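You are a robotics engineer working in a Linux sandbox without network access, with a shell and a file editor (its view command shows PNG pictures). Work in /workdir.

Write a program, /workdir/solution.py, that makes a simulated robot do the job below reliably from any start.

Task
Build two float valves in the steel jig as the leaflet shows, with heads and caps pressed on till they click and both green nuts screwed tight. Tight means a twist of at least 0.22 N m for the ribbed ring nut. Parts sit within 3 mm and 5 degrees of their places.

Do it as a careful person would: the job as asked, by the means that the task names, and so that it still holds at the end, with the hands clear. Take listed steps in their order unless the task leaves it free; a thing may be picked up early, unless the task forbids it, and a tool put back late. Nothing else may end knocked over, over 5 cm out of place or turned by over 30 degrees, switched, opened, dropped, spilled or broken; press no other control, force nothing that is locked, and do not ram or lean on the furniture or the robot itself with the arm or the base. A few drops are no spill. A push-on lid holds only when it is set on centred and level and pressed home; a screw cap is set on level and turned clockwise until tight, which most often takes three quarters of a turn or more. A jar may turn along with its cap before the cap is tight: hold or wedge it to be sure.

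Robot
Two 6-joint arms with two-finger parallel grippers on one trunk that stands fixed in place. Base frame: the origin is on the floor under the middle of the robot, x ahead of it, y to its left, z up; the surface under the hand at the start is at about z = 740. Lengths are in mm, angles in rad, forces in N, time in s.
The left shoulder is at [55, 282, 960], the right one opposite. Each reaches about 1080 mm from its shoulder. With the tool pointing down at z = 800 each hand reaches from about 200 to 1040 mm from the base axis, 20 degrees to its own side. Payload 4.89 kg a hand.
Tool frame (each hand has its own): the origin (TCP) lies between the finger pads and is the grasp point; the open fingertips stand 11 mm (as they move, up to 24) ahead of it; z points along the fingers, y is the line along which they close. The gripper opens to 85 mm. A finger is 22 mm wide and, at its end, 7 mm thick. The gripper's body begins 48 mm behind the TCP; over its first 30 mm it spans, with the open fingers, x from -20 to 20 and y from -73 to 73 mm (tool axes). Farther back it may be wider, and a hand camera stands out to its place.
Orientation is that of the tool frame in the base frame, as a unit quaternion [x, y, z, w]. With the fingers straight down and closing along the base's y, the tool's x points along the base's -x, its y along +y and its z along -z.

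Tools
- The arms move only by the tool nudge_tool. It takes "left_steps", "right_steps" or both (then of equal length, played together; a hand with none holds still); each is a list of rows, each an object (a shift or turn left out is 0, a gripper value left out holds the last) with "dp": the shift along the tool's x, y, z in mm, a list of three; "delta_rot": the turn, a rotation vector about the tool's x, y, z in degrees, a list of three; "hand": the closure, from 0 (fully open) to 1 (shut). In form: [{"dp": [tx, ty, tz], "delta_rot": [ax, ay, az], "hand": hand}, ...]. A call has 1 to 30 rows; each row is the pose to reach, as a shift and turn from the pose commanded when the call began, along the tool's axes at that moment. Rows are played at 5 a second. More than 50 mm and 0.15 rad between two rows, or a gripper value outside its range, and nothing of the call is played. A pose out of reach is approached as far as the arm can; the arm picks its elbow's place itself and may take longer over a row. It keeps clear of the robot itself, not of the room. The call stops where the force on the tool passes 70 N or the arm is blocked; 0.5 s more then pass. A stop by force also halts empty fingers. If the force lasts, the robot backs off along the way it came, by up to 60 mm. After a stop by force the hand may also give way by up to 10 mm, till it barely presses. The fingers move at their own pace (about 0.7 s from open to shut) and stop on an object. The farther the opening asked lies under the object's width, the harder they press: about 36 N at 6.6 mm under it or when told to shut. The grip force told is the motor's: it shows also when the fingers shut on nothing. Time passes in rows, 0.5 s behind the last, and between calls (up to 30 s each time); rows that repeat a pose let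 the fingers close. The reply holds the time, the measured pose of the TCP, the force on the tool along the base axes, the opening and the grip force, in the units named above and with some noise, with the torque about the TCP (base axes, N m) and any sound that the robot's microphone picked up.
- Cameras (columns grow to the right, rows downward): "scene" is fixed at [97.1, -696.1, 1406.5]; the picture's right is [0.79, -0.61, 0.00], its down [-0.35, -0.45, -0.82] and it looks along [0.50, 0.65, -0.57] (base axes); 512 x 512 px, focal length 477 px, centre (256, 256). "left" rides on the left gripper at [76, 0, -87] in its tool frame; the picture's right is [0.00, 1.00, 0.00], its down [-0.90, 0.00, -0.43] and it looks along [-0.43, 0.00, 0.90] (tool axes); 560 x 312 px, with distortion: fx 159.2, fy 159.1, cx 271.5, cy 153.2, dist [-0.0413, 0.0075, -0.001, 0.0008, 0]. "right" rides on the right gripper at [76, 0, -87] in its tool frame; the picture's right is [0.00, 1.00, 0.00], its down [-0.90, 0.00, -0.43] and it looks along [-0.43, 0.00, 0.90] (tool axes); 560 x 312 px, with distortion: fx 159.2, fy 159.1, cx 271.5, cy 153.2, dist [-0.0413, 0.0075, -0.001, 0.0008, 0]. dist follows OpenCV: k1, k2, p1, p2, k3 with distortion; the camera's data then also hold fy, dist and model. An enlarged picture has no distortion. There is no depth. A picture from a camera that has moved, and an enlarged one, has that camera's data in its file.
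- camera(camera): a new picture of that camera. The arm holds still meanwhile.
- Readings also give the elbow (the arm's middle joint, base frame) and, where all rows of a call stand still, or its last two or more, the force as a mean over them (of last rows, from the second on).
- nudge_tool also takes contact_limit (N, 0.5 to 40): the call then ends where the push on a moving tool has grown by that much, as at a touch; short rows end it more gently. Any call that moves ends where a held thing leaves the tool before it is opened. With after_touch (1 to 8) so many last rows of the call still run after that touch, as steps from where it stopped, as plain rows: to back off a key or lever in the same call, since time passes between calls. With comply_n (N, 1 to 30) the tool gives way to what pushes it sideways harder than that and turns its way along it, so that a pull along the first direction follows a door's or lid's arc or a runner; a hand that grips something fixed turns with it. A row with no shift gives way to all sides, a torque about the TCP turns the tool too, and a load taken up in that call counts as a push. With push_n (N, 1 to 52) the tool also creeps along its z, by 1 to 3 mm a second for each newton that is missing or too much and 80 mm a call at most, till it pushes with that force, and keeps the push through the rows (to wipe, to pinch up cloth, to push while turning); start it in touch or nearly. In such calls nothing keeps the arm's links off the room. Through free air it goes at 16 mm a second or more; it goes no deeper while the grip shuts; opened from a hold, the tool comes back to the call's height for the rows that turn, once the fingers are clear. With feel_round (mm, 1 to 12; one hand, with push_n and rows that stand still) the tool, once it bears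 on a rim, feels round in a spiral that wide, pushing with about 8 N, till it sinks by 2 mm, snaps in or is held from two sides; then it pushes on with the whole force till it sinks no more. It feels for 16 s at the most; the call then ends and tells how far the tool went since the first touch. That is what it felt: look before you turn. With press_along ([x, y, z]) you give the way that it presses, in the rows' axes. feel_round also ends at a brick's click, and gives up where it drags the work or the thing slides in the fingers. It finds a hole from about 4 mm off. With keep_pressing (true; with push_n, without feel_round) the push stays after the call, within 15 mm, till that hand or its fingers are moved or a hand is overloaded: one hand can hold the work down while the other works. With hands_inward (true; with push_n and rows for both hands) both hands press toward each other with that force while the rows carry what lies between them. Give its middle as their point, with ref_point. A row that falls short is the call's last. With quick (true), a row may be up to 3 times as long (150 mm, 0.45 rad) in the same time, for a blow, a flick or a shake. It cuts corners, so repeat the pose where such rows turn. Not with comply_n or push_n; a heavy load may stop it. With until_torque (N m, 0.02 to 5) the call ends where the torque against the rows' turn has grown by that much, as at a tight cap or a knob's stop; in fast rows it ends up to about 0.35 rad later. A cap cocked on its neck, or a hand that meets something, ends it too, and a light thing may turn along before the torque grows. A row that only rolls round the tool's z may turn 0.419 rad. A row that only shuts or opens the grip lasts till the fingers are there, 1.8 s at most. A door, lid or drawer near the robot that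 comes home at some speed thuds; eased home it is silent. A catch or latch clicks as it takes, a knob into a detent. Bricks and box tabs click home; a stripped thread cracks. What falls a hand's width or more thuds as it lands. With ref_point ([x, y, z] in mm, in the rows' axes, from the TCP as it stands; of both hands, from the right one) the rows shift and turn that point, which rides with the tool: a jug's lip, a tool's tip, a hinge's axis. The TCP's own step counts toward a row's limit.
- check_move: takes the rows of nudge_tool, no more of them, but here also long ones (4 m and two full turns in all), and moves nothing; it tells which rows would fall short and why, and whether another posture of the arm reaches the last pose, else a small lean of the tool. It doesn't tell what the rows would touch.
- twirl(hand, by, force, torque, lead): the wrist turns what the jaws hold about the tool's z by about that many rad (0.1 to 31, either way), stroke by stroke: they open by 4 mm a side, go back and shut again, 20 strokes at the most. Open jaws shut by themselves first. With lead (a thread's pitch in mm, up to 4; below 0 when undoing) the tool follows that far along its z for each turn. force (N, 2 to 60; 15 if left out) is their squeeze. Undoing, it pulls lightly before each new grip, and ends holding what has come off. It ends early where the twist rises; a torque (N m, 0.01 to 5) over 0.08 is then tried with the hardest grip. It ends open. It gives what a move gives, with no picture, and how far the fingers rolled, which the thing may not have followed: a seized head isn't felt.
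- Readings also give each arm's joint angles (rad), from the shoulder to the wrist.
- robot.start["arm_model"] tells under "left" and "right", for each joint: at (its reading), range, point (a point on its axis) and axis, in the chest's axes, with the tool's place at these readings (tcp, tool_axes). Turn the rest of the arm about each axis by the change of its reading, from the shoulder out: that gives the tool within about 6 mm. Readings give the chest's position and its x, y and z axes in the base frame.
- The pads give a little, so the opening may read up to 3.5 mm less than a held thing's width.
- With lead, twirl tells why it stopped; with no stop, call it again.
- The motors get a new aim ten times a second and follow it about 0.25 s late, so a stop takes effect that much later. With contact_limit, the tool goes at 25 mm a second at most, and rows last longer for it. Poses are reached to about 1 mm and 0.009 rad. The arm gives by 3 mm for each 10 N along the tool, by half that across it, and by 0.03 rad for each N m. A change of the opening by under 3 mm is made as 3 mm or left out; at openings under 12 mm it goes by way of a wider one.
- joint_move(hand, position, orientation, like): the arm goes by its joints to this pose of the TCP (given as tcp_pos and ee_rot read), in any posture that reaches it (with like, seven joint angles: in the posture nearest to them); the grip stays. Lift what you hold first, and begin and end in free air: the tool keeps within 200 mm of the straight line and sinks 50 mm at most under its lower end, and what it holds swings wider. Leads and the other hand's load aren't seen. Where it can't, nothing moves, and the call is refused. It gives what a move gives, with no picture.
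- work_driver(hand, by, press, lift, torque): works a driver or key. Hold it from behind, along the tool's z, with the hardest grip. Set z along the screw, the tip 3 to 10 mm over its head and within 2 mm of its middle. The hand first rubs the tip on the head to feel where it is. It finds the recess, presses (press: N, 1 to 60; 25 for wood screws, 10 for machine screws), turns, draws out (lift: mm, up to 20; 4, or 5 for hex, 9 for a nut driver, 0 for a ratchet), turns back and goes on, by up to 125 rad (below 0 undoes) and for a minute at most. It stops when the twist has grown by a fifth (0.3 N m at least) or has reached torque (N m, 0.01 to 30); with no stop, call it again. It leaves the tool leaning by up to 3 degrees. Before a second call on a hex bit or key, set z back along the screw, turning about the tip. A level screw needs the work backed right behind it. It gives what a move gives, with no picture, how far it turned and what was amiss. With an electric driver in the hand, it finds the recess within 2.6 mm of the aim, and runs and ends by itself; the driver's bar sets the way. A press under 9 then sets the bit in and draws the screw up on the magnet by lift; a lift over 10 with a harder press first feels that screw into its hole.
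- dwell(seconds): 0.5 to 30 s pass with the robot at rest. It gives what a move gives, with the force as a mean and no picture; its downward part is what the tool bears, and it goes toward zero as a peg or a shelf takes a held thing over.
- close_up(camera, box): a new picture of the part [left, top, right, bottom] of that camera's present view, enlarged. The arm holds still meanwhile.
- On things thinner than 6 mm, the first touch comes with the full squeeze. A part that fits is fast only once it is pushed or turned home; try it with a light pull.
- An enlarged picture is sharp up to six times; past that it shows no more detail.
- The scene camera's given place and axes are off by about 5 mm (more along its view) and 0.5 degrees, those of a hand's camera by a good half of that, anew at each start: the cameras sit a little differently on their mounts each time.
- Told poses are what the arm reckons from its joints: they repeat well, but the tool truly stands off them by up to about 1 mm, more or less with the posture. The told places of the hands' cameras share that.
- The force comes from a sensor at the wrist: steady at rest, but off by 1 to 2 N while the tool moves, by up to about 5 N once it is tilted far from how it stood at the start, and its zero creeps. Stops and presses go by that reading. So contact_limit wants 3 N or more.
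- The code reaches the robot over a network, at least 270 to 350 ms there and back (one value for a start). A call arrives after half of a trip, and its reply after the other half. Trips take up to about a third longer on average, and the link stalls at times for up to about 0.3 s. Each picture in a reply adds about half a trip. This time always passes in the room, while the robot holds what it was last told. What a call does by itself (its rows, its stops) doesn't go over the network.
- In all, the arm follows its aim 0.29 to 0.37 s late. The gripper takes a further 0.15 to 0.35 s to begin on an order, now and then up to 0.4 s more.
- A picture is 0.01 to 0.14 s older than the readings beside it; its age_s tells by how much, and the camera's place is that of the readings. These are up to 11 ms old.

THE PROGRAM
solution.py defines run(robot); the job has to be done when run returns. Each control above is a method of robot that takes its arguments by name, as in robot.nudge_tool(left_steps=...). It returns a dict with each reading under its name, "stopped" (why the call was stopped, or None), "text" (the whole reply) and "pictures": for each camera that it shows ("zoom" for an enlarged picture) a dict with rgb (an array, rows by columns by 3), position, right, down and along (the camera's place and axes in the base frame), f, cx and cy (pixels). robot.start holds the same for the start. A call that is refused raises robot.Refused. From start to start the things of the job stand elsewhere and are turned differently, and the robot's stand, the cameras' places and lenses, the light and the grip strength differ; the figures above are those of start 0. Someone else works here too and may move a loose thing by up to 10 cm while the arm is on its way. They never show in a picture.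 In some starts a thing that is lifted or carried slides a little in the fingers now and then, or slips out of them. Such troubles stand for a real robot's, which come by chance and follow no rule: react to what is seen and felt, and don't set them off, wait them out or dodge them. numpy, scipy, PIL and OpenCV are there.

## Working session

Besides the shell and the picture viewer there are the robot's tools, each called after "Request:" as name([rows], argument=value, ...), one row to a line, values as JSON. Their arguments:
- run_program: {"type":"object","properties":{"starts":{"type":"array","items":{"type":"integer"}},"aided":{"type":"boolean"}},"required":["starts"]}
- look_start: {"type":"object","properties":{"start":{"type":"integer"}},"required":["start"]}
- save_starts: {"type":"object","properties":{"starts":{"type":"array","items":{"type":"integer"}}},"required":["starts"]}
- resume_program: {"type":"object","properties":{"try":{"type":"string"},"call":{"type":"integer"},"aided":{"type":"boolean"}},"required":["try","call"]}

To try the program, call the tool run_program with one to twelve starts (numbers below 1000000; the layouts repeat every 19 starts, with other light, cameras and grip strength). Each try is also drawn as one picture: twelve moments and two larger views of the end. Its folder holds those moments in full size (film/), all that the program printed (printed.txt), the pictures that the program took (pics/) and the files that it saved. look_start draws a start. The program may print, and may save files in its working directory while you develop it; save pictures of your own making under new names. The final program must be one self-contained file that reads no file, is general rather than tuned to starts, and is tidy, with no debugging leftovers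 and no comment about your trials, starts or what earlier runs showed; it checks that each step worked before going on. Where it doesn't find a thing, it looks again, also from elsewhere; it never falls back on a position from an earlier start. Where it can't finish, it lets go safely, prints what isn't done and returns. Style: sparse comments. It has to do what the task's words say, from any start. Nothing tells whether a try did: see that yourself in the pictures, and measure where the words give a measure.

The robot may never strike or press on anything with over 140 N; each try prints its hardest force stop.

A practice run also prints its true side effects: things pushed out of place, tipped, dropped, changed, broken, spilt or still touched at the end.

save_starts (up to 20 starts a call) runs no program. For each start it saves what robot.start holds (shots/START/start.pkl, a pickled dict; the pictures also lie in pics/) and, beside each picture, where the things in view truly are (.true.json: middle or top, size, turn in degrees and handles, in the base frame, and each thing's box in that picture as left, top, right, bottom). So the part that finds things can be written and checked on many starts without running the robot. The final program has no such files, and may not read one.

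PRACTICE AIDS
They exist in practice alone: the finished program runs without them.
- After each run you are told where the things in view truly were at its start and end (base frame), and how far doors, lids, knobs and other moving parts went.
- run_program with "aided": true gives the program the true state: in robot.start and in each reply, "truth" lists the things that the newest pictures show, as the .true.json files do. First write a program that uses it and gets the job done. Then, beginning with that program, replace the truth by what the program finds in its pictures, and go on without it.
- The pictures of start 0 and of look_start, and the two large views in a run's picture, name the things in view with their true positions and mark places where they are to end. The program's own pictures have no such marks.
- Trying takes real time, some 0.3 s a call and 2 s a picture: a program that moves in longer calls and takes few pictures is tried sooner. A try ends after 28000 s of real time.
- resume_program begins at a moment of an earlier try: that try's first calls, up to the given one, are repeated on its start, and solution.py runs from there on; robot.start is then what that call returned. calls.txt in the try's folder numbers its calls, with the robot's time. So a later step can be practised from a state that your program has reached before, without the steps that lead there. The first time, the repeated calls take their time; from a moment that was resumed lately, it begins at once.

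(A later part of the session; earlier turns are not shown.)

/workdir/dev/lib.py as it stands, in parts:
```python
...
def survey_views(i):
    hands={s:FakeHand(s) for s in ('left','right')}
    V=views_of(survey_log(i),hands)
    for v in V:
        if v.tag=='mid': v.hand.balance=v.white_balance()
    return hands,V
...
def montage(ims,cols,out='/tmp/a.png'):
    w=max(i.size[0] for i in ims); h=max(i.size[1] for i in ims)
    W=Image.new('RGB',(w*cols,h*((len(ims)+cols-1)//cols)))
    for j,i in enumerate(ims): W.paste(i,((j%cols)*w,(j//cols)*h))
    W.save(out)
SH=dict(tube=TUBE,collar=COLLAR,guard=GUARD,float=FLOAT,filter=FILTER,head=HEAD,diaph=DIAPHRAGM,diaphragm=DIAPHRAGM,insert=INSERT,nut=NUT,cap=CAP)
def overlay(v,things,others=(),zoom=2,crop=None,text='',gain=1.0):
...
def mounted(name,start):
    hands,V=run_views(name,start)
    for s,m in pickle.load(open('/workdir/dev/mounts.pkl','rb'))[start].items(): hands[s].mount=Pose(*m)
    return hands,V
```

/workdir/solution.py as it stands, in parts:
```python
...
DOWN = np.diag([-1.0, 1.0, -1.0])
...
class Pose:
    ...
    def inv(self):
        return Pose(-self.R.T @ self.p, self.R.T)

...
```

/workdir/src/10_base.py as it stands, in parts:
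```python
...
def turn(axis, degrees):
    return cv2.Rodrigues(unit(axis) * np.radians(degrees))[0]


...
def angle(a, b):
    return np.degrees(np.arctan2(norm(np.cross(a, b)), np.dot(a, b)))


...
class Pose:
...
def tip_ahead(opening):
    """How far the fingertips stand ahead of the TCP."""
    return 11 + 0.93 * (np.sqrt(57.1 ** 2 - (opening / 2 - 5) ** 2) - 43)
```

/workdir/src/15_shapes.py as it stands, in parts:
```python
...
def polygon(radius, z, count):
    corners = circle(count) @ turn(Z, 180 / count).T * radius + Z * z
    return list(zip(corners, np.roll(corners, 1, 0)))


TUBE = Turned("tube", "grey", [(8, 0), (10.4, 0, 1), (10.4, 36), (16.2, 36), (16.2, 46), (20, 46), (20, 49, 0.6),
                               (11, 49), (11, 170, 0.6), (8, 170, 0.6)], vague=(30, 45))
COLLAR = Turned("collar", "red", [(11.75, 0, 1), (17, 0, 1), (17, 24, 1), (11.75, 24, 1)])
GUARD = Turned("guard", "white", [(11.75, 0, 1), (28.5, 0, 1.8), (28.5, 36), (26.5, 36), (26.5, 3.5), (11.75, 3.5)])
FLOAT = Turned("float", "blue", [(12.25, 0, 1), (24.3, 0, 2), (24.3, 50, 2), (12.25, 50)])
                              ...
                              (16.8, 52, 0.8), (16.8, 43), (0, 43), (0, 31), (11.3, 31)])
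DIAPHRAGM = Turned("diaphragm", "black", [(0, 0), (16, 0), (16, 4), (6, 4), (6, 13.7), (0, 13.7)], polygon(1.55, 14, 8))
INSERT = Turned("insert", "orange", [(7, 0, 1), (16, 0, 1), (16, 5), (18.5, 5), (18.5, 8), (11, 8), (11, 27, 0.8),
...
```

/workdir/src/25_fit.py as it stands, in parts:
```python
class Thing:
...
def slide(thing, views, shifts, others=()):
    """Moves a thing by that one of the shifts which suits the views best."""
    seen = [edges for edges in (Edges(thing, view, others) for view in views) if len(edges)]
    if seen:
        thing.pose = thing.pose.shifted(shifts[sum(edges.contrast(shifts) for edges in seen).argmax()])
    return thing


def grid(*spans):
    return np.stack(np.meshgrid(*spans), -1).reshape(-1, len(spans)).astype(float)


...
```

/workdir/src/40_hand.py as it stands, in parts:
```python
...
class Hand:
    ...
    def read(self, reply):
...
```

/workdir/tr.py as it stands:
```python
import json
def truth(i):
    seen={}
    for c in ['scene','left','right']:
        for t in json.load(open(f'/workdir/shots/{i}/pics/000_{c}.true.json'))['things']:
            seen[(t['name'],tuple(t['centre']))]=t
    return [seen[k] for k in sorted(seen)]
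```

```bash
cd /workdir && cat src/25_fit.py src/40_hand.py dev/lib.py dev/devlog.py
```

```text
class Thing:
    def __init__(self, shape, pose):
        self.shape, self.pose = shape, pose
        self.support = 0

    @property
    def middle(self):
        return self.pose @ self.shape.middle

    @property
    def top(self):
        return self.pose @ (Z * self.shape.height)

    @property
    def cloud(self):
        return self.pose @ self.shape.cloud

    @property
    def tilt(self):
        return angle(self.pose.axis, Z)

    def distance(self, points):
        return self.shape.distance(self.pose.inv() @ points)

    def nearest(self, points, rays, begin, step):
        """How near to the body, or how deep into it, each ray from a point comes."""
        along = dot(self.middle - points, rays)
        half = np.sqrt(np.maximum(self.shape.size ** 2 + along ** 2 - norm(self.middle - points, axis=1) ** 2, 0))
        first = np.maximum(along - half, begin)
        meets = along + half > first
        gaps = np.full(len(points), np.inf)
        if meets.any():
            back = self.pose.inv()
            steps = first[meets, None] + np.arange(0, (along + half - first)[meets].max(), step)
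            local = (back @ points[meets])[:, None] + (rays[meets] @ back.R.T)[:, None] * steps[..., None]
            gaps[meets] = self.shape.distance(local.astype(np.float32)).min(1)
        return gaps


class Edges:
    """The edges of a thing that a view should show."""

    def __init__(self, thing, view, others):
        self.thing, self.view = thing, view
        eye = view.camera.p
        rows = thing.shape.edges(thing.pose.inv() @ eye)
        rows = rows[view.shows(thing.pose @ rows[:, :3], 5)]
        fingers = Thing(gripper(round(view.opening), False), view.tool)
        for body, depth, step in [(thing, -0.35, 1), (fingers, 0.8, 4)] + [(other, 0.3, 2) for other in others]:
            points = thing.pose @ rows[:, :3]
            rows = rows[body.nearest(points, unit(eye - points), 0.5, step) > depth]
        self.points, self.tangents, outward, self.play = rows[:, :3], rows[:, 3:6], rows[:, 6:9], rows[:, 9]
        points = thing.pose @ self.points
        across = unit(np.cross(points - eye, self.tangents @ thing.pose.R.T))
        side = np.sign(dot(across, outward @ thing.pose.R.T))
        across *= np.where(side < 0, -1, 1)[:, None]
        beside = points + across
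        self.outline = (side != 0) & (thing.nearest(beside, unit(beside - eye), -2 * thing.shape.size, 1.5) > 0)
        self.across = across @ thing.pose.R

    def __len__(self):
        return len(self.points)

    def contrast(self, shifts):
        """How plainly the edges show, for each shift of the thing."""
        view, pose = self.view, self.thing.pose
        points = pose @ self.points + shifts[:, None]
        inner, outer = (view.project(points + k * self.across @ pose.R.T) for k in (-0.9, 0.9))
        step = norm(sample(view.tones, inner) - sample(view.tones, outer), axis=-1)
        share = view.share(self.thing.shape.colour)
        drop = np.maximum(sample(share, inner) - sample(share, outer), 0)
        return (step / (step + 0.1) + drop * self.outline).sum(1)

    def match(self, reach):
        """Looks for each edge up to `reach` mm beside its place."""
        view, pose = self.view, self.thing.pose
        points = pose @ self.points
        pixels = view.project(points)
        along = unit(view.project(pose @ (self.points + 0.1 * self.tangents)) - pixels)
        normals = along[:, ::-1] * [1, -1]
        scale = dot(view.project(pose @ (self.points + self.across)) - pixels, normals)
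        self.normals, self.scale = normals * np.sign(scale)[:, None], np.maximum(np.abs(scale), 0.2)
        self.width = np.maximum(reach * self.scale, 1.8)
        offsets = np.arange(-np.ceil(self.width.max()) - 3, np.ceil(self.width.max()) + 4)
        lines = pixels[:, None] + self.normals[:, None] * offsets[:, None]
        tones = sum(sample(view.tones, lines + k * along[:, None]) for k in (-1.5, 0, 1.5)) / 3
        steps = norm(tones[:, 2:] - tones[:, :-2], axis=-1)
        before, step, after = steps[:, :-2], steps[:, 1:-1], steps[:, 2:]
        share = sample(view.share(self.thing.shape.colour), lines)
        inside = np.maximum(share[:, :-4], share[:, 1:-3])
        drop = np.clip(inside - share[:, 4:], 0, 1)
        fitting = np.where(self.outline[:, None], 0.15 + 0.25 * inside + 0.6 * drop, 1)
        offsets = offsets[2:-2] + np.clip((after - before) / (2 * np.maximum(2 * step - before - after, 1e-6)), -1, 1)
        plain = ramp(step, 0.012, 0.05) * (step >= before) * (step > after)
        merit = plain * fitting * step / (step + 0.08) * np.exp(-(offsets / self.width[:, None]) ** 2)
        best = np.arange(len(points)), merit.argmax(1)
        self.goals = pixels + self.normals * offsets[best][:, None]
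        self.trust = plain[best] * np.sqrt(fitting[best]) * (np.abs(offsets[best]) < 1.3 * self.width)

    def misses(self):
        return dot(self.goals - self.view.project(self.thing.pose @ self.points), self.normals)

    def equations(self):
        """Weighted misses, and how they change with the thing's pose and with the camera's."""
        camera, points = self.view.camera, self.thing.pose @ self.points
        local = camera.inv() @ points
        pull = np.c_[self.normals, -dot(self.normals, local[:, :2]) / local[:, 2]] * self.view.f / local[:, 2:]
        world = pull @ camera.R.T
        misses = self.misses()
        weights = self.trust / np.hypot(0.35, self.play * self.scale) / (1 + (2.2 * misses / self.width) ** 2)
        weights *= 0.4 / np.sqrt(1 + len(self) / 200)
        slopes = np.c_[world, np.cross(points - self.thing.middle, world), -pull, -np.cross(local, pull)]
        return slopes * weights[:, None], misses * weights

    def support(self):
        near = np.exp(-(self.misses() / np.hypot(1.1, 2 * self.play * self.scale)) ** 2) * self.trust
        weights = np.where(self.outline, 1, 0.5)
        return near @ weights, weights.sum()


def slide(thing, views, shifts, others=()):
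    """Moves a thing by that one of the shifts which suits the views best."""
    seen = [edges for edges in (Edges(thing, view, others) for view in views) if len(edges)]
    if seen:
        thing.pose = thing.pose.shifted(shifts[sum(edges.contrast(shifts) for edges in seen).argmax()])
    return thing


def grid(*spans):
    return np.stack(np.meshgrid(*spans), -1).reshape(-1, len(spans)).astype(float)


def level_shifts(reach):
    span = np.arange(-reach, reach + 0.1, 1.2)
    return grid(span, span, [0])


def fit(thing, views, others=(), reach=5, freedom=(10, 10, 10, 20, 20, 20), frame=np.eye(3), remount=None):
    """Moves a thing till its edges lie on those in the views. `freedom` tells in mm and degrees
    how far it may be off along the axes of `frame`; `remount` also adjusts that hand's camera."""
    firmness = 1 / np.r_[freedom[:3], np.radians(freedom[3:]), [3] * 3, np.radians([0.4] * 3)]
    axes = np.eye(12)
    axes[:3, :3] = axes[3:6, 3:6] = frame.T
    count = 12 if remount else 6
    prior = (firmness[:, None] * axes)[:count, :count]
    moved, seen = np.zeros(count), []
    reaches = [reach] + [r for r in (9, 6, 4, 2.5, 1.5) if r <= reach] + [0.9, 0.9]
    for stage, reach in enumerate(reaches):
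        if stage % 2 == 0:
            seen = [edges for edges in (Edges(thing, view, others) for view in views) if len(edges) > 8]
        if not seen:
            thing.support = 0
            return thing
        for edges in seen:
            edges.match(reach)
        for _ in range(3):
            slopes, misses = (np.concatenate(part) for part in zip(*(edges.equations() for edges in seen)))
            slopes = slopes[:, :count]
            step = np.linalg.solve(slopes.T @ slopes + prior.T @ prior, slopes.T @ misses - prior.T @ prior @ moved)
            moved += step
            thing.pose = thing.pose.turned(spin(step[3:6]), thing.middle).shifted(step[:3])
            if remount:
                remount.mount = remount.mount @ Pose(step[6:9], spin(step[9:]))
    found, expected = np.sum([edges.support() for edges in seen], axis=0)
    thing.support = found / (expected + 5)
    return thing
class Chain:
    """The arm's kinematics, from the model that the robot tells."""
    JOINTS = [0, 1, 3, 4, 5, 6]

    def __init__(self, start, side):
        model = start["arm_model"][side]
        chest = Pose(start["chest position"], np.array(start["chest axes"]).T)
        self.at = np.array(model["at"])[self.JOINTS]
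        self.range = np.array(model["range"])[self.JOINTS]
        self.points = chest @ np.array(model["point"])[self.JOINTS]
        self.axes = unit(np.array(model["axis"])[self.JOINTS] @ chest.R.T)
        self.tool = chest @ Pose(model["tcp"], np.array(model["tool_axes"]).T)

    def forward(self, q):
        link, points, axes = Pose([0, 0, 0]), [], []
        for point, axis, change in zip(self.points, self.axes, q - self.at):
            points.append(link @ point)
            axes.append(link.R @ axis)
            R = spin(axis * change)
            link = link @ Pose(point - R @ point, R)
        return link @ self.tool, np.array(points), np.array(axes)

    def solve(self, goal, q):
        for _ in range(25):
            tool, points, axes = self.forward(q)
            miss = np.r_[goal.p - tool.p, 200 * cv2.Rodrigues(goal.R @ tool.R.T)[0].ravel()]
            if norm(miss) < 1:
                return q
            J = np.vstack([np.cross(axes, tool.p - points).T, 200 * axes.T])
            step = np.linalg.solve(J.T @ J + 50 * np.eye(6), J.T @ miss)
            q = q + step * min(1, 0.4 / np.abs(step).max())
        return None

    def allows(self, q):
        inside = (q > self.range[:, 0] + 0.06).all() and (q < self.range[:, 1] - 0.06).all()
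        return inside and abs(np.sin(q[4])) > 0.15 and q[2] > 0.25

    def follow(self, start, goal, q):
        """Joint angles at the goal and the roll (degrees) that gets there within the limits."""
        roll = roll_between(start, goal)
        for pose in between(start, goal, roll, 120, 25)[:-1] + [goal]:
            q = self.solve(pose, q)
            if q is None or not self.allows(np.r_[q[:5], 0]):
                return None
        for extra in (0, 2 * np.pi, -2 * np.pi):
            end = q + np.r_[np.zeros(5), extra * np.sign(self.axes[5] @ self.tool.axis)]
            if self.allows(end):
                return end, roll + np.degrees(extra)
        return None


def roll_between(start, goal):
    return heading((swing(start.axis, goal.axis) @ start.R).T @ goal.R[:, 0])


def between(start, goal, roll, step, step_angle):
    lean = rotvec(swing(start.axis, goal.axis))
    total = np.hypot(np.degrees(norm(lean)), roll)
    n = int(np.ceil(max(norm(goal.p - start.p) / step, total / step_angle, 1e-6)))
    return [Pose(start.p + (goal.p - start.p) * t, spin(lean * t) @ start.R @ turn(Z, roll * t))
            for t in np.arange(1, n + 1) / n]


class Hand:
    def __init__(self, robot, side):
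        self.robot, self.side = robot, side
        self.sign = 1 if side == "left" else -1
        self.chain = Chain(robot.start, side)
        self.lens = robot.start["pictures"][side]
        self.mount, self.balance, self.bias = MOUNT, np.ones(3), np.zeros(3)
        self.holding = False
        self.read(robot.start)
        self.bias = self.lens["position"] - self.pose @ MOUNT.p
        self.aim = self.pose = self.pose.shifted(self.bias)

    def read(self, reply):
        def get(name):
            return np.array(reply[f"{self.side}_{name}"], float)
        self.reply = reply
        self.pose = Pose(get("tcp_pos") + self.bias, Rotation.from_quat(get("ee_rot")).as_matrix())
        self.q = get("joint angles")[Chain.JOINTS]
        self.opening, self.squeeze = float(get("opening")), float(get("gripper_force"))
        self.force, self.torque = get("wrist_force"), get("wrist_torque")
        return reply

    def play(self, poses, opening=None, **options):
        rows = []
        for pose in poses:
            row = self.aim.inv() @ pose
            rows.append({"dp": row.p.tolist(), "delta_rot": np.degrees(rotvec(row.R)).tolist()})
            if opening is not None:
                rows[-1]["hand"] = float(np.clip(1 - opening / 85, 0, 1))
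        reply = self.read(self.robot.nudge_tool(**{self.side + "_steps": rows}, **options))
        self.aim = poses[-1]
        off = self.aim.inv() @ self.pose
        if reply["stopped"] or "push_n" in options or norm(off.p) > 3 or norm(rotvec(off.R)) > 0.03:
            self.aim = self.pose
        return reply

    def route(self, goals, step=45):
        poses, at, q = [], self.aim, self.q
        for goal in goals:
            way = self.chain.follow(at, goal, q)
            if way is None:
                raise Trouble(f"the {self.side} arm can't reach {goal.p.round()}")
            q, roll = way
            rolls_only = norm(goal.p - at.p) < 1e-6 and angle(at.axis, goal.axis) < 1e-3
            poses += between(at, goal, roll, step, 20 if rolls_only else 8)
            at = goal
        return poses

    def reaches(self, *goals):
        at, q = self.aim, self.q
        for goal in goals:
            way = self.chain.follow(at, goal, q)
            if way is None:
                return None
            at, q = goal, way[0]
        return q

    def move(self, *goals, opening=None, step=45, rest=0):
        poses = self.route(goals, step)
        poses += poses[-1:] * rest
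        while poses:
            n = next((i for i, pose in enumerate(poses[:30]) if norm(rotvec(self.aim.R.T @ pose.R)) > 2.7), 30)
            part, poses = poses[:n], poses[n:]
            stopped = self.play(part, opening)["stopped"]
            self.check_hold()
            if stopped or norm(self.pose.p - part[-1].p) > 10:
                note(self.reply["text"], part[-1].p)
                raise Trouble(f"the {self.side} arm was stopped: {stopped}")

    def settle(self, goal):
        """Goes to a pose in free air, to within the joints' stiction."""
        for _ in range(4):
            self.move(goal, rest=2)
            off = goal.inv() @ self.pose
            if norm(off.p[:2]) < 0.45 and abs(off.p[2]) < 1 and norm(rotvec(off.R)) < 0.005:
                return
            self.aim = self.pose

    def feel(self, goal, limit, step=5, **options):
        """Goes slowly toward a pose; tells whether a touch ended the move."""
        poses = self.route([goal], step)
        for i in range(0, len(poses), 30):
            stopped = self.play(poses[i:i + 30], contact_limit=limit, **options)["stopped"]
            self.check_hold()
            if stopped:
                return True
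        return False

    def jaws(self, opening):
        self.holding = self.holding and opening < self.opening
        self.play([self.aim] * 2, opening)

    def check_hold(self):
        if self.holding and (self.squeeze < 5 or self.opening < self.holding - 4):
            self.holding = False
            raise Slipped(f"a part slipped from the {self.side} hand")

    def snap(self, box):
        picture = self.robot.close_up(camera=self.side, box=[int(v) for v in box])["pictures"]["zoom"]
        return View(picture, self)

    def look(self, point, size):
        """An enlarged picture that shows about `size` mm round a point."""
        lens = self.lens
        x, y, depth = (self.pose @ self.mount).inv() @ point
        depth = max(depth, 30)
        r2 = min((x * x + y * y) / depth ** 2, 3)
        f = lens["f"] * (1 + lens["dist"][0] * r2 + lens["dist"][1] * r2 ** 2) / depth
        half = np.clip(size / 2 * f * np.sqrt(1 + r2), 26, 150)
        u = np.clip(lens["cx"] + f * x, half, 560 - half)
        v = np.clip(lens["cy"] + f * y, half, 312 - half)
        return self.snap([u - half, v - half, u + half, v + half])


import sys,glob,pickle,time
sys.path.insert(0,'/workdir')
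from tr import truth
exec(''.join(open(f).read()+'\n' for f in sorted(glob.glob('/workdir/src/*.py'))),globals())
np.set_printoptions(precision=2, suppress=True, linewidth=200)
def survey_log(i):
    return pickle.load(open(glob.glob(f'/workdir/runs/01[123]_start{i}/log.pkl')[0],'rb'))
from PIL import Image, ImageDraw
class FakeHand:
    def __init__(s,side): s.side=side; s.mount=MOUNT; s.balance=np.ones(3); s.opening=85; s.sign=1 if side=='left' else -1
def views_of(L,hands):
    out=[]
    for l in L:
        h=hands[l['side']]; h.opening=l.get('opening',85); v=View(l['pic'],h); v.tag=l['tag']; v.log=l; out.append(v)
    return out
def survey_views(i):
    hands={s:FakeHand(s) for s in ('left','right')}
    V=views_of(survey_log(i),hands)
    for v in V:
        if v.tag=='mid': v.hand.balance=v.white_balance()
    return hands,V
def run_views(name,start):
    hands,_=survey_views(start)
    return hands,views_of(pickle.load(open(f'/workdir/runs/{name}/log.pkl','rb')),hands)
def montage(ims,cols,out='/tmp/a.png'):
    w=max(i.size[0] for i in ims); h=max(i.size[1] for i in ims)
    W=Image.new('RGB',(w*cols,h*((len(ims)+cols-1)//cols)))
    for j,i in enumerate(ims): W.paste(i,((j%cols)*w,(j//cols)*h))
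    W.save(out)
SH=dict(tube=TUBE,collar=COLLAR,guard=GUARD,float=FLOAT,filter=FILTER,head=HEAD,diaph=DIAPHRAGM,diaphragm=DIAPHRAGM,insert=INSERT,nut=NUT,cap=CAP)
def overlay(v,things,others=(),zoom=2,crop=None,text='',gain=1.0):
    im=Image.fromarray(np.clip(v.rgb*gain,0,255).astype(np.uint8)).resize((int(v.size[0]*zoom),int(v.size[1]*zoom)),Image.BICUBIC); d=ImageDraw.Draw(im)
    for t in things:
        e=Edges(t,v,[o for o in others if o is not t])
        for (x,y),o in zip((v.project(t.pose@e.points)+0.5)*zoom-0.5,e.outline):
            d.rectangle([round(x),round(y),round(x)+(zoom>1.2),round(y)+(zoom>1.2)],fill=(255,0,255) if o else (0,255,255))
    if crop:
        c=(v.project(things[0].middle)*zoom).astype(int); c=np.clip(c,crop//2,np.maximum(np.array(im.size)-crop//2,crop//2)); im=im.crop((c[0]-crop//2,c[1]-crop//2,c[0]+crop//2,c[1]+crop//2))
    ImageDraw.Draw(im).text((3,2),text,fill=(255,255,0))
    return im
def calib(hand,W,guess):
    P=np.array([slide(Thing(SOCKET,Pose(guess)),[v],level_shifts(14)).pose.p for v in W])
    A=np.vstack([np.c_[np.eye(2),-v.tool.R[:2,:2]] for v in W])
    x=np.linalg.lstsq(A,P[:,:2].ravel(),rcond=None)[0]
    hand.mount=hand.mount.shifted([*x[2:],0])
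    t=Thing(SOCKET,Pose([*x[:2],guess[2]]))
    fit(t,W,reach=4,freedom=(10,10,10,.01,.01,5),remount=hand)
    fit(t,W,reach=1.5,freedom=(10,10,10,.01,.01,5),remount=hand)
    return t
def dims(sets,sig=0.7,mount=False,reach=1.2):
    """sets: list of (thing, views, others). prints dr,dz for each ring/limb"""
    keys={}; rows=[]
    for k,(t,views,others) in enumerate(sets):
        sec=t.shape.section
        for v in views:
            e=Edges(t,v,others)
            if len(e)<8: continue
            e.match(reach); S,m=e.equations()
            for i,p in enumerate(e.points):
                r=np.hypot(*p[:2]); d=norm(sec-[r,p[2]],axis=1); j=d.argmin()
                rad=t.pose.R@unit([p[0],p[1],0])
                if d[j]<0.01: key=('ring',j); comp=[(key+('r',),S[i,:3]@rad),(key+('z',),S[i,:3]@t.pose.axis)]
                elif abs(e.tangents[i,2])>0.99 and r<=t.shape.radius+.01: comp=[(('limb',round(r,1),'r'),S[i,:3]@rad)]
                else:
                    g='spout' if t.shape is HEAD else 'line'
                    comp=[((g,0,'r'),S[i,:3]@rad),((g,0,'z'),S[i,:3]@t.pose.axis)]
                    if g=='spout': comp.append(((g,0,'bore'),S[i,:3]@(t.pose.R@e.across[i])))
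                for c,_ in comp: keys.setdefault(c,len(keys))
                rows.append((k,S[i],m[i],comp))
    n=6*len(sets)+6+len(keys); A=np.zeros((len(rows),n)); b=np.zeros(len(rows))
    for i,(k,S,m,comp) in enumerate(rows):
        A[i,6*k:6*k+6]=S[:6]; A[i,6*len(sets):6*len(sets)+6]=S[6:]*mount; b[i]=m
        for c,x in comp: A[i,6*len(sets)+6+keys[c]]=x
    pr=np.r_[np.tile([1/3]*3+[20]*3,len(sets)),[1/2]*3,[200]*3,[1/sig]*len(keys)]
    C=np.linalg.inv(A.T@A+np.diag(pr**2)); x=C@A.T@b; o=6*len(sets)+6
    out={}
    for c,j in sorted(keys.items()):
        name=f"ring {sec[c[1]]}" if c[0]=='ring' else f"{c[0]} {c[1]}"
        out.setdefault(name,[]).append(f"d{c[2]}={x[o+j]:+.2f}({np.sqrt(C[o+j,o+j]):.2f})")
    print(sets[0][0].shape.name,'; '.join(k+' '+' '.join(v) for k,v in out.items()))
def mounted(name,start):
    hands,V=run_views(name,start)
    for s,m in pickle.load(open('/workdir/dev/mounts.pkl','rb'))[start].items(): hands[s].mount=Pose(*m)
    return hands,V
import sys, pickle, time
np.set_printoptions(precision=2, suppress=True, linewidth=200)
_LOG = open('log.txt', 'w', buffering=1)
PICS = []
def note(*words):
    print(*words, file=_LOG)
def keep(v, tag, **kw):
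    PICS.append(dict(pic=v.picture, tag=tag, side=v.hand.side, p=v.tool.p, R=v.tool.R, opening=v.opening, **kw))
    return v
def dump():
    pickle.dump(PICS, open('log.pkl', 'wb'))
```

```bash
cd /workdir && cat dev/p_mech.py dev/p_survey.py tr.py && ls runs && ls shots | head -30 && ls shots/0 shots/0/pics
```

```text
def run(robot):
    try: run2(robot)
    except Exception as e:
        import traceback; note(traceback.format_exc()); print('ERR',e)
    finally: dump()
KEY=dict(tube='tube',collar='collar',guard='guard',float='ring float',filter='filter',head='head',diaph='diaph',insert='insert',nut='nut',cap='cap')
def down(yaw): return turn(Z,yaw)@DOWN
def st(H,tag):
    r=H.reply
    t=r['text']
    extra=[l for l in t.split('\n') if not l.startswith(('left_','right_','chest','clock','left joints','stopped'))]
    note(tag,'t',r['clock'],'p',H.pose.p,'F',H.force,'T',H.torque,'open',H.opening,H.squeeze,'stopped',(r['stopped'] or '')[:75],extra)
def around(H,p,tag,size,yaws=(0,90,-90),h=60):
    for y in yaws:
        H.move(Pose(np.array(p)+[0,0,h],down(y)),rest=2); keep(H.look(p,size),tag)
def run2(robot):
    note(list(robot.start.keys()))
    s0=pickle.load(open('/workdir/shots/0/start.pkl','rb'))
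    for k in ('arm_model','pictures','chest position','chest axes'):
        if not robot.start.get(k): robot.start[k]=s0[k]
    L=Hand(robot,'left'); R=Hand(robot,'right')
    S=np.array([610,20,800.])
    H=L
    def pick(name,xy,top,w,depth,yaw=0,size=80):
        p=np.array([*xy,top])
        H.move(Pose([*H.aim.p[:2],1080],H.aim.R),Pose([*xy,1080],down(yaw)),opening=min(85,w+14))
        H.move(Pose(p+[0,0,60],down(yaw)),rest=2); keep(H.look(p,size),name+'_top')
        T=[t for t in robot.camera(camera='left')['truth'] if KEY[name] in t['name']]
        if T and name!='head':
            t=min(T,key=lambda t:norm(np.array(t['centre'][:2])-xy))
            if norm(np.array(t['centre'][:2])-xy)>2:
                xy=t['centre'][:2]; p=np.array([*xy,top]); note('moved',t)
                H.move(Pose(p+[0,0,60],down(yaw)),rest=2); keep(H.look(p,size),name+'_top')
        g=Pose(p+[0,0,tip_ahead(w)-depth],down(yaw))
        H.feel(g,8,step=10); st(H,name+' at grasp')
        keep(H.look(p,size),name+'_pre')
        T=[t for t in robot.camera(camera='left')['truth'] if KEY[name] in t['name']]
        if T:
            t=min(T,key=lambda t:norm(np.array(t['centre'][:2])-xy))
            c=np.array(t['centre'][:2])+([0,7] if name=='head' else 0)
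            if norm(c-xy)>4 and norm(c-xy)<130:
                note('moved',t); H.move(g.shifted([0,0,80]))
                return pick(name,c,top,w,depth,yaw,size)
        H.jaws(max(w-12,0)); st(H,name+' gripped'); H.holding=H.opening
        H.move(g.shifted([0,0,50]),step=15,rest=2); st(H,name+' lifted')
        keep(H.look(p+[0,0,45],size),name+'_held')
        H.move(Pose([*xy,1080],down(yaw)))
        return g.p[2]-top
    def over(name,z,yaw=0,size=80):
        H.move(Pose([*S[:2],1080],down(yaw)))
        H.settle(Pose([*S[:2],z],down(yaw))); st(H,name+' hover')
        keep(H.look(H.pose.p-[0,0,35],size),name+'_hover')
    def lower(name,z,limit=8,ring=True):
        g=Pose([*S[:2],z],H.aim.R)
        hit=H.feel(g,limit,step=3); st(H,name+' lowered to %.1f'%z)
        if hit and H.pose.p[2]>z+5 and ring:
            H.play([H.aim]*2,push_n=8,feel_round=4); st(H,name+' felt round')
            hit=H.feel(Pose([*H.aim.p[:2],z],H.aim.R),limit,step=3); st(H,name+' lowered again')
        keep(H.look(H.pose.p-[0,0,25],80),name+'_low')
    def leave(name,w,top,size=80):
        H.jaws(min(85,w+12)); st(H,name+' released')
        H.move(Pose([*H.aim.p[:2],max(top,928)+60],H.aim.R),step=20,opening=85)
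        around(H,[*S[:2],top],name+'_done',size,h=max(top,928)+60-top)
        if top<900: keep(H.look([*S[:2],928],50),'tubetop')
    def press(name):
        for n in (25,38):
            H.feel(H.aim.shifted([0,0,-28]),n,step=1); st(H,name+' press %d'%n)
            if H.reply.get('heard'): note(H.reply['heard']); break
    d=tip_ahead(40)-12
    press('head')
    top=961
    leave('head',40,top)
    d=pick('diaph',(562,351),760,10.5,7.5,yaw=90,size=50)
    over('diaph',top+14+d+8); lower('diaph',top+4+d-4); leave('diaph',11,top,60)
    d=pick('insert',(545,266),773,22,12,yaw=90,size=60)
    over('insert',top+27+d+8); lower('insert',top+22+d-3); leave('insert',22,top+22,70)
    d=pick('nut',(630,320),762,50,12,yaw=90)
    over('nut',top+22+16+d+8); lower('nut',top+5+d-3,ring=False)
    for k in range(3):
        H.read(robot.twirl(hand='left',by=12,force=25,torque=0.3,lead=2.0)); H.holding=False; H.aim=H.pose; st(H,'twirl')
        if 'tight' in H.reply['text'] or H.reply['stopped']: break
    leave('nut',50,top+22)
    d=pick('cap',(545,204),762,29,10,yaw=90,size=50)
    over('cap',top+22+16+d+8); lower('cap',top+22+3+d-3,ring=False)
    press('cap')
    leave('cap',29,top+25)
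def run(robot):
    try: run2(robot)
    finally: dump()
def run2(robot):
    L=Hand(robot,'left'); R=Hand(robot,'right')
    off={(718,323):0}
    for A,B in ((R,L),(L,R)):
        B.move(Pose([560,B.sign*400,1100],DOWN))
        A.move(Pose([660,-35+A.sign*40,1060],DOWN),rest=2); keep(A.snap([130,20,420,180]),'mid')
        for dx,dy in ((0,110),(0,270),(0,430),(170,430),(170,270),(170,110)):
            A.move(Pose([630+dx,-35+A.sign*dy,1010],DOWN),rest=2); keep(A.snap([135,22,409,175]),'survey')
        A.move(Pose([600,A.sign*300,1050],DOWN))
import json
def truth(i):
    seen={}
    for c in ['scene','left','right']:
        for t in json.load(open(f'/workdir/shots/{i}/pics/000_{c}.true.json'))['things']:
            seen[(t['name'],tuple(t['centre']))]=t
    return [seen[k] for k in sorted(seen)]
002_start7
004_start14
005_start14
006_start14
007_start14
008_start14
009_start14
010_start14
011_start0
011_start1
011_start2
011_start3
012_start10
012_start11
012_start4
012_start5
012_start6
012_start7
012_start8
012_start9
013_start12
013_start13
013_start14
013_start15
013_start16
013_start17
013_start18
014_start0
015_start0
016_start0
017_start0
018_start0
019_start0
020_start0
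0
1
10
11
12
13
14
15
16
17
18
19
2
20
21
22
23
24
25
26
27
28
29
3
30
31
32
33
34
35
shots/0:
pics
start.pkl

shots/0/pics:
000_left.json
000_left.png
000_left.true.json
000_right.json
000_right.png
000_right.true.json
000_scene.json
000_scene.png
000_scene.true.json
```

View /workdir/start0/pics/000_scene.png

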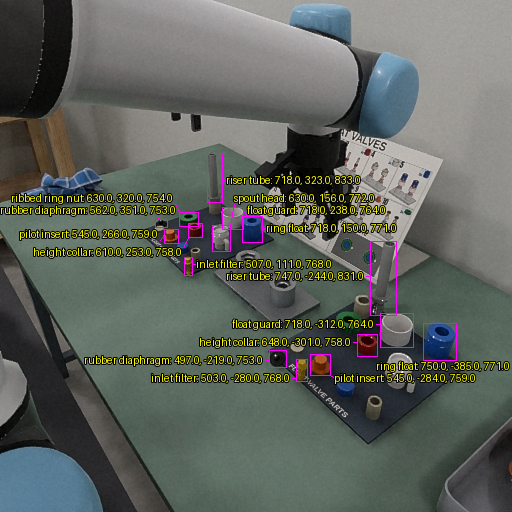

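```bash
cd /workdir && cat > /tmp/s.py <<'E'
exec(open('/workdir/dev/lib.py').read())
i=int(sys.argv[1])
hands,V=survey_views(i)
for t in truth(i): print({k:v for k,v in t.items() if k not in('box',)})
W=[v for v in V]
montage([Image.fromarray(v.rgb) for v in W if v.tag=='survey'],3)
E
python /tmp/s.py 2
```

```text
{'name': 'float guard', 'centre': [718.0, -312.0, 764.0], 'size': [57.0, 57.0, 36.0], 'yaw': -90.0, 'tilt': 0, 'foot_top_z': [746.0, 782.0]}
{'name': 'float guard', 'centre': [718.0, 238.0, 764.0], 'size': [57.0, 57.0, 36.0], 'yaw': -90.0, 'tilt': 0, 'foot_top_z': [746.0, 782.0]}
{'name': 'height collar', 'centre': [603.0, -314.0, 758.0], 'size': [34.0, 34.0, 24.0], 'yaw': 19.0, 'tilt': 0, 'foot_top_z': [746.0, 770.0]}
{'name': 'height collar', 'centre': [656.0, 221.0, 758.0], 'size': [34.0, 34.0, 24.0], 'yaw': 166.0, 'tilt': 0, 'foot_top_z': [746.0, 770.0]}
{'name': 'inlet filter', 'centre': [461.0, -335.0, 748.0], 'size': [18.0, 18.0, 44.0], 'yaw': 109.0, 'tilt': 85, 'foot_top_z': [735.0, 761.0]}
{'name': 'inlet filter', 'centre': [571.0, 158.0, 768.0], 'size': [18.0, 18.0, 44.0], 'yaw': -22.0, 'tilt': 0, 'foot_top_z': [746.0, 790.0]}
{'name': 'pilot insert', 'centre': [545.0, 266.0, 759.0], 'size': [37.0, 37.0, 27.0], 'yaw': -90.0, 'tilt': 0, 'foot_top_z': [746.0, 773.0]}
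{'name': 'pilot insert', 'centre': [577.0, -392.0, 759.0], 'size': [37.0, 37.0, 27.0], 'yaw': -1.0, 'tilt': 0, 'foot_top_z': [746.0, 773.0]}
{'name': 'ribbed ring nut', 'centre': [508.0, 103.0, 752.0], 'size': [50.0, 50.0, 16.0], 'yaw': -178.0, 'tilt': 9, 'foot_top_z': [739.0, 765.0]}
{'name': 'ring float', 'centre': [718.0, 150.0, 771.0], 'size': [49.0, 49.0, 50.0], 'yaw': -90.0, 'tilt': 0, 'foot_top_z': [746.0, 796.0]}
{'name': 'ring float', 'centre': [735.0, -422.0, 771.0], 'size': [49.0, 49.0, 50.0], 'yaw': 162.0, 'tilt': 0, 'foot_top_z': [746.0, 796.0]}
{'name': 'riser tube', 'centre': [750.0, -242.0, 831.0], 'size': [40.0, 40.0, 170.0], 'yaw': 19.0, 'tilt': 0, 'foot_top_z': [746.0, 916.0]}
{'name': 'riser tube', 'centre': [891.0, 341.0, 757.0], 'size': [40.0, 40.0, 170.0], 'yaw': 89.0, 'tilt': 94, 'foot_top_z': [727.0, 787.0]}
{'name': 'rubber diaphragm', 'centre': [489.0, -224.0, 751.0], 'size': [32.0, 32.0, 14.0], 'yaw': 89.0, 'tilt': 14, 'foot_top_z': [740.0, 761.0]}
{'name': 'rubber diaphragm', 'centre': [520.0, 343.0, 753.0], 'size': [32.0, 32.0, 14.0], 'yaw': 101.0, 'tilt': 0, 'foot_top_z': [746.0, 760.0]}
{'name': 'spout head', 'centre': [642.0, 361.0, 762.0], 'size': [56.0, 42.0, 52.0], 'yaw': 116.0, 'tilt': 90, 'foot_top_z': [727.0, 797.0]}
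```

View /tmp/a.png

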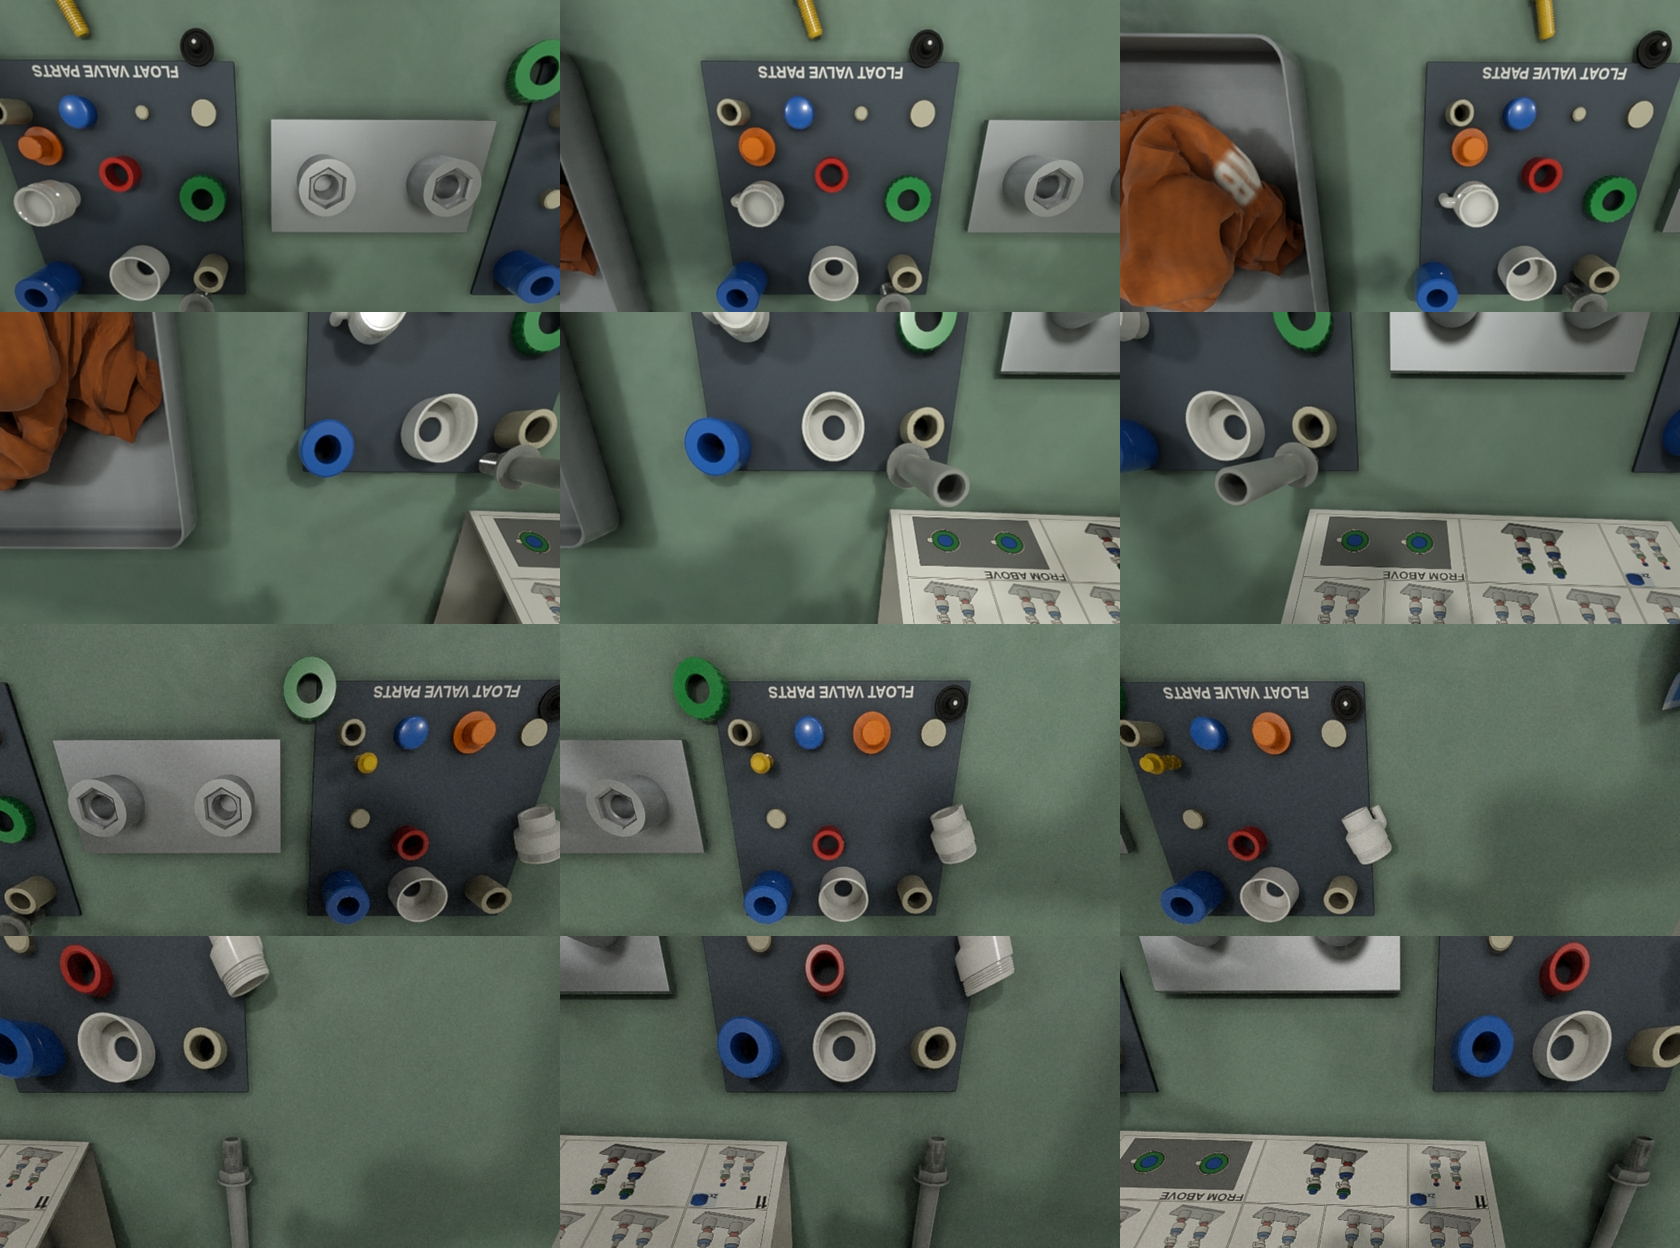

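```bash
cd /workdir
python - <<'E'
import re
p='/workdir/src/15_shapes.py'
s=open(p).read()
s=s.replace('''(11, 49), (11, 170, 0.6), (8, 170, 0.6)], vague=(30, 45))''','''(11, 49), (11, 170), (8, 170)], vague=(30, 45))''')
s=s.replace('(17, 0, 1), (17, 24, 1), (11.75, 24, 1)','(16.9, 0, 1), (16.9, 24, 1), (11.75, 24, 1)')
s=s.replace('(26.5, 36), (26.5, 3.5)','(26.3, 36), (26.3, 3.5)')
s=s.replace('polygon(1.55, 14, 8)','polygon(1.85, 14, 8)').replace('[(0, 0), (16, 0), (16, 4), (6, 4)','[(0, 0), (15.9, 0), (15.9, 4), (6, 4)')
open(p,'w').write(s)
E
cat > /tmp/s.py <<'E'
exec(open('/workdir/dev/lib.py').read())
for name in ('015_start0','016_start0','018_start0'):
    hands,V=mounted(name,0)
    print(name,[v.tag for v in V])
E
python /tmp/s.py
```

```text
015_start0 ['tube_top', 'tube_pre', 'tube_held', 'tube_hover', 'tube_low', 'tube_done', 'tube_done', 'tube_done', 'collar_top', 'collar_pre', 'collar_held', 'collar_hover', 'collar_low', 'collar_done', 'collar_done', 'collar_done', 'tubetop', 'guard_top', 'guard_pre', 'guard_held', 'guard_hover', 'guard_low', 'guard_done', 'guard_done', 'guard_done', 'tubetop', 'float_top', 'float_pre']
016_start0 ['float_top', 'float_pre', 'float_top', 'float_pre', 'float_held', 'float_hover', 'float_low', 'float_done', 'float_done', 'float_done', 'tubetop', 'filter_top', 'filter_pre', 'filter_held', 'filter_hover', 'filter_low', 'filter_done', 'filter_done', 'filter_done', 'head_top', 'head_pre', 'head_held', 'head_hover', 'head_low']
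018_start0 ['head_done', 'head_done', 'head_done', 'diaph_top', 'diaph_pre', 'diaph_held', 'diaph_hover', 'diaph_low', 'diaph_done', 'diaph_done', 'diaph_done', 'insert_top', 'insert_pre', 'insert_held', 'insert_hover', 'insert_low', 'insert_done', 'insert_done', 'insert_done', 'nut_top', 'nut_pre', 'nut_held', 'nut_hover', 'nut_low', 'nut_done', 'nut_done', 'nut_done', 'cap_top', 'cap_pre', 'cap_held', 'cap_hover', 'cap_low', 'cap_done', 'cap_done', 'cap_done']
```

```bash
cd /workdir && cat > /tmp/s.py <<'E'
exec(open('/workdir/dev/lib.py').read())
G=dict(tube=(22,28),collar=(34,9),guard=(57,10),float=(48.5,12),filter=(12.4,7.5),head=(40,12),diaph=(10.5,7.5),insert=(22,12),nut=(50,12),cap=(29,10))
ims=[]
for name in ('015_start0','016_start0','018_start0'):
    hands,V=mounted(name,0)
    for v in V:
        k,_,st=v.tag.partition('_')
        if st in('held','hover'):
            sh=SH[k]; w,depth=G[k]
            zt=tip_ahead(w)-depth
            R=DOWN if k!='head' else v.tool.R.T@turn(Z,-90)
            t=Thing(sh,v.tool@Pose([0,0,zt+sh.height],R))
            p0=v.tool.inv()@t.top
            slide(t,[v],grid(np.arange(-3,3.1,1),[0],np.arange(-3,12,1))@v.tool.R.T)
            fit(t,[v],reach=2.5,freedom=(2,0.5,5,0.5,2,3),frame=v.tool.R)
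            top=v.tool.inv()@t.top; bot=v.tool.inv()@t.pose.p
            print(v.tag,'dtop',top-p0,'bottom xy',bot[:2],'tilt %.2f'%angle(t.pose.axis,-v.tool.axis),'sup %.2f'%t.support,'open',v.opening)
            if st=='hover': ims.append(overlay(v,[t],zoom=1.25,crop=390,text=v.tag))
montage(ims,5)
E
python /tmp/s.py
```

```text
tube_held dtop [-0.21  0.03 -0.06] bottom xy [-0.21  0.33] tilt 0.10 sup 0.66 open 21.9
tube_hover dtop [-0.54  0.12  2.43] bottom xy [ 2.13 -0.08] tilt 0.90 sup 0.49 open 21.6
collar_held dtop [ 2.6   0.12 -1.55] bottom xy [2.56 0.09] tilt 0.12 sup 0.78 open 34.0
collar_hover dtop [ 1.99 -0.01 -0.64] bottom xy [ 2.07 -0.02] tilt 0.18 sup 0.75 open 34.0
guard_held dtop [-0.82 -0.08 -0.46] bottom xy [-0.55 -0.02] tilt 0.45 sup 0.80 open 56.8
guard_hover dtop [-1.02 -0.04 -0.15] bottom xy [-0.81  0.01] tilt 0.34 sup 0.67 open 56.8
float_held dtop [-0.03 -0.07 -0.4 ] bottom xy [-0.43 -0.14] tilt 0.46 sup 0.84 open 48.5
float_hover dtop [-0.21 -0.1   0.05] bottom xy [-0.49 -0.16] tilt 0.33 sup 0.72 open 48.5
filter_held dtop [-2.24  0.82  0.64] bottom xy [-0.76  1.19] tilt 1.99 sup 0.52 open 12.4
filter_hover dtop [-3.39  0.48  3.3 ] bottom xy [-1.81  0.76] tilt 2.09 sup 0.65 open 12.4
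head_held dtop [-0.76  0.06  1.01] bottom xy [-0.46  0.05] tilt 0.58 sup 0.75 open 40.0
head_hover dtop [-1.36 -0.2   1.19] bottom xy [-0.33  0.03] tilt 0.97 sup 0.69 open 40.0
diaph_held dtop [-1.96 -0.13  5.54] bottom xy [-1.85 -0.12] tilt 0.47 sup 0.42 open 10.9
diaph_hover dtop [-2.91 -0.36  7.79] bottom xy [-3.16 -0.37] tilt 1.04 sup 0.50 open 10.9
insert_held dtop [-0.46 -0.06  2.55] bottom xy [-0.15 -0.05] tilt 0.68 sup 0.71 open 21.9
insert_hover dtop [ 0.26 -0.05  1.07] bottom xy [ 0.85 -0.04] tilt 1.24 sup 0.64 open 21.6
nut_held dtop [-1.41 -0.09 -0.01] bottom xy [-1.79 -0.1 ] tilt 1.37 sup 0.71 open 50.0
nut_hover dtop [-1.15 -0.2  -1.88] bottom xy [-1.4  -0.17] tilt 0.88 sup 0.59 open 49.6
cap_held dtop [ 0.1   0.05 -1.79] bottom xy [-0.05  0.06] tilt 0.52 sup 0.70 open 28.7
cap_hover dtop [-0.1  -0.16 -1.66] bottom xy [-0.04 -0.16] tilt 0.21 sup 0.64 open 28.7
```

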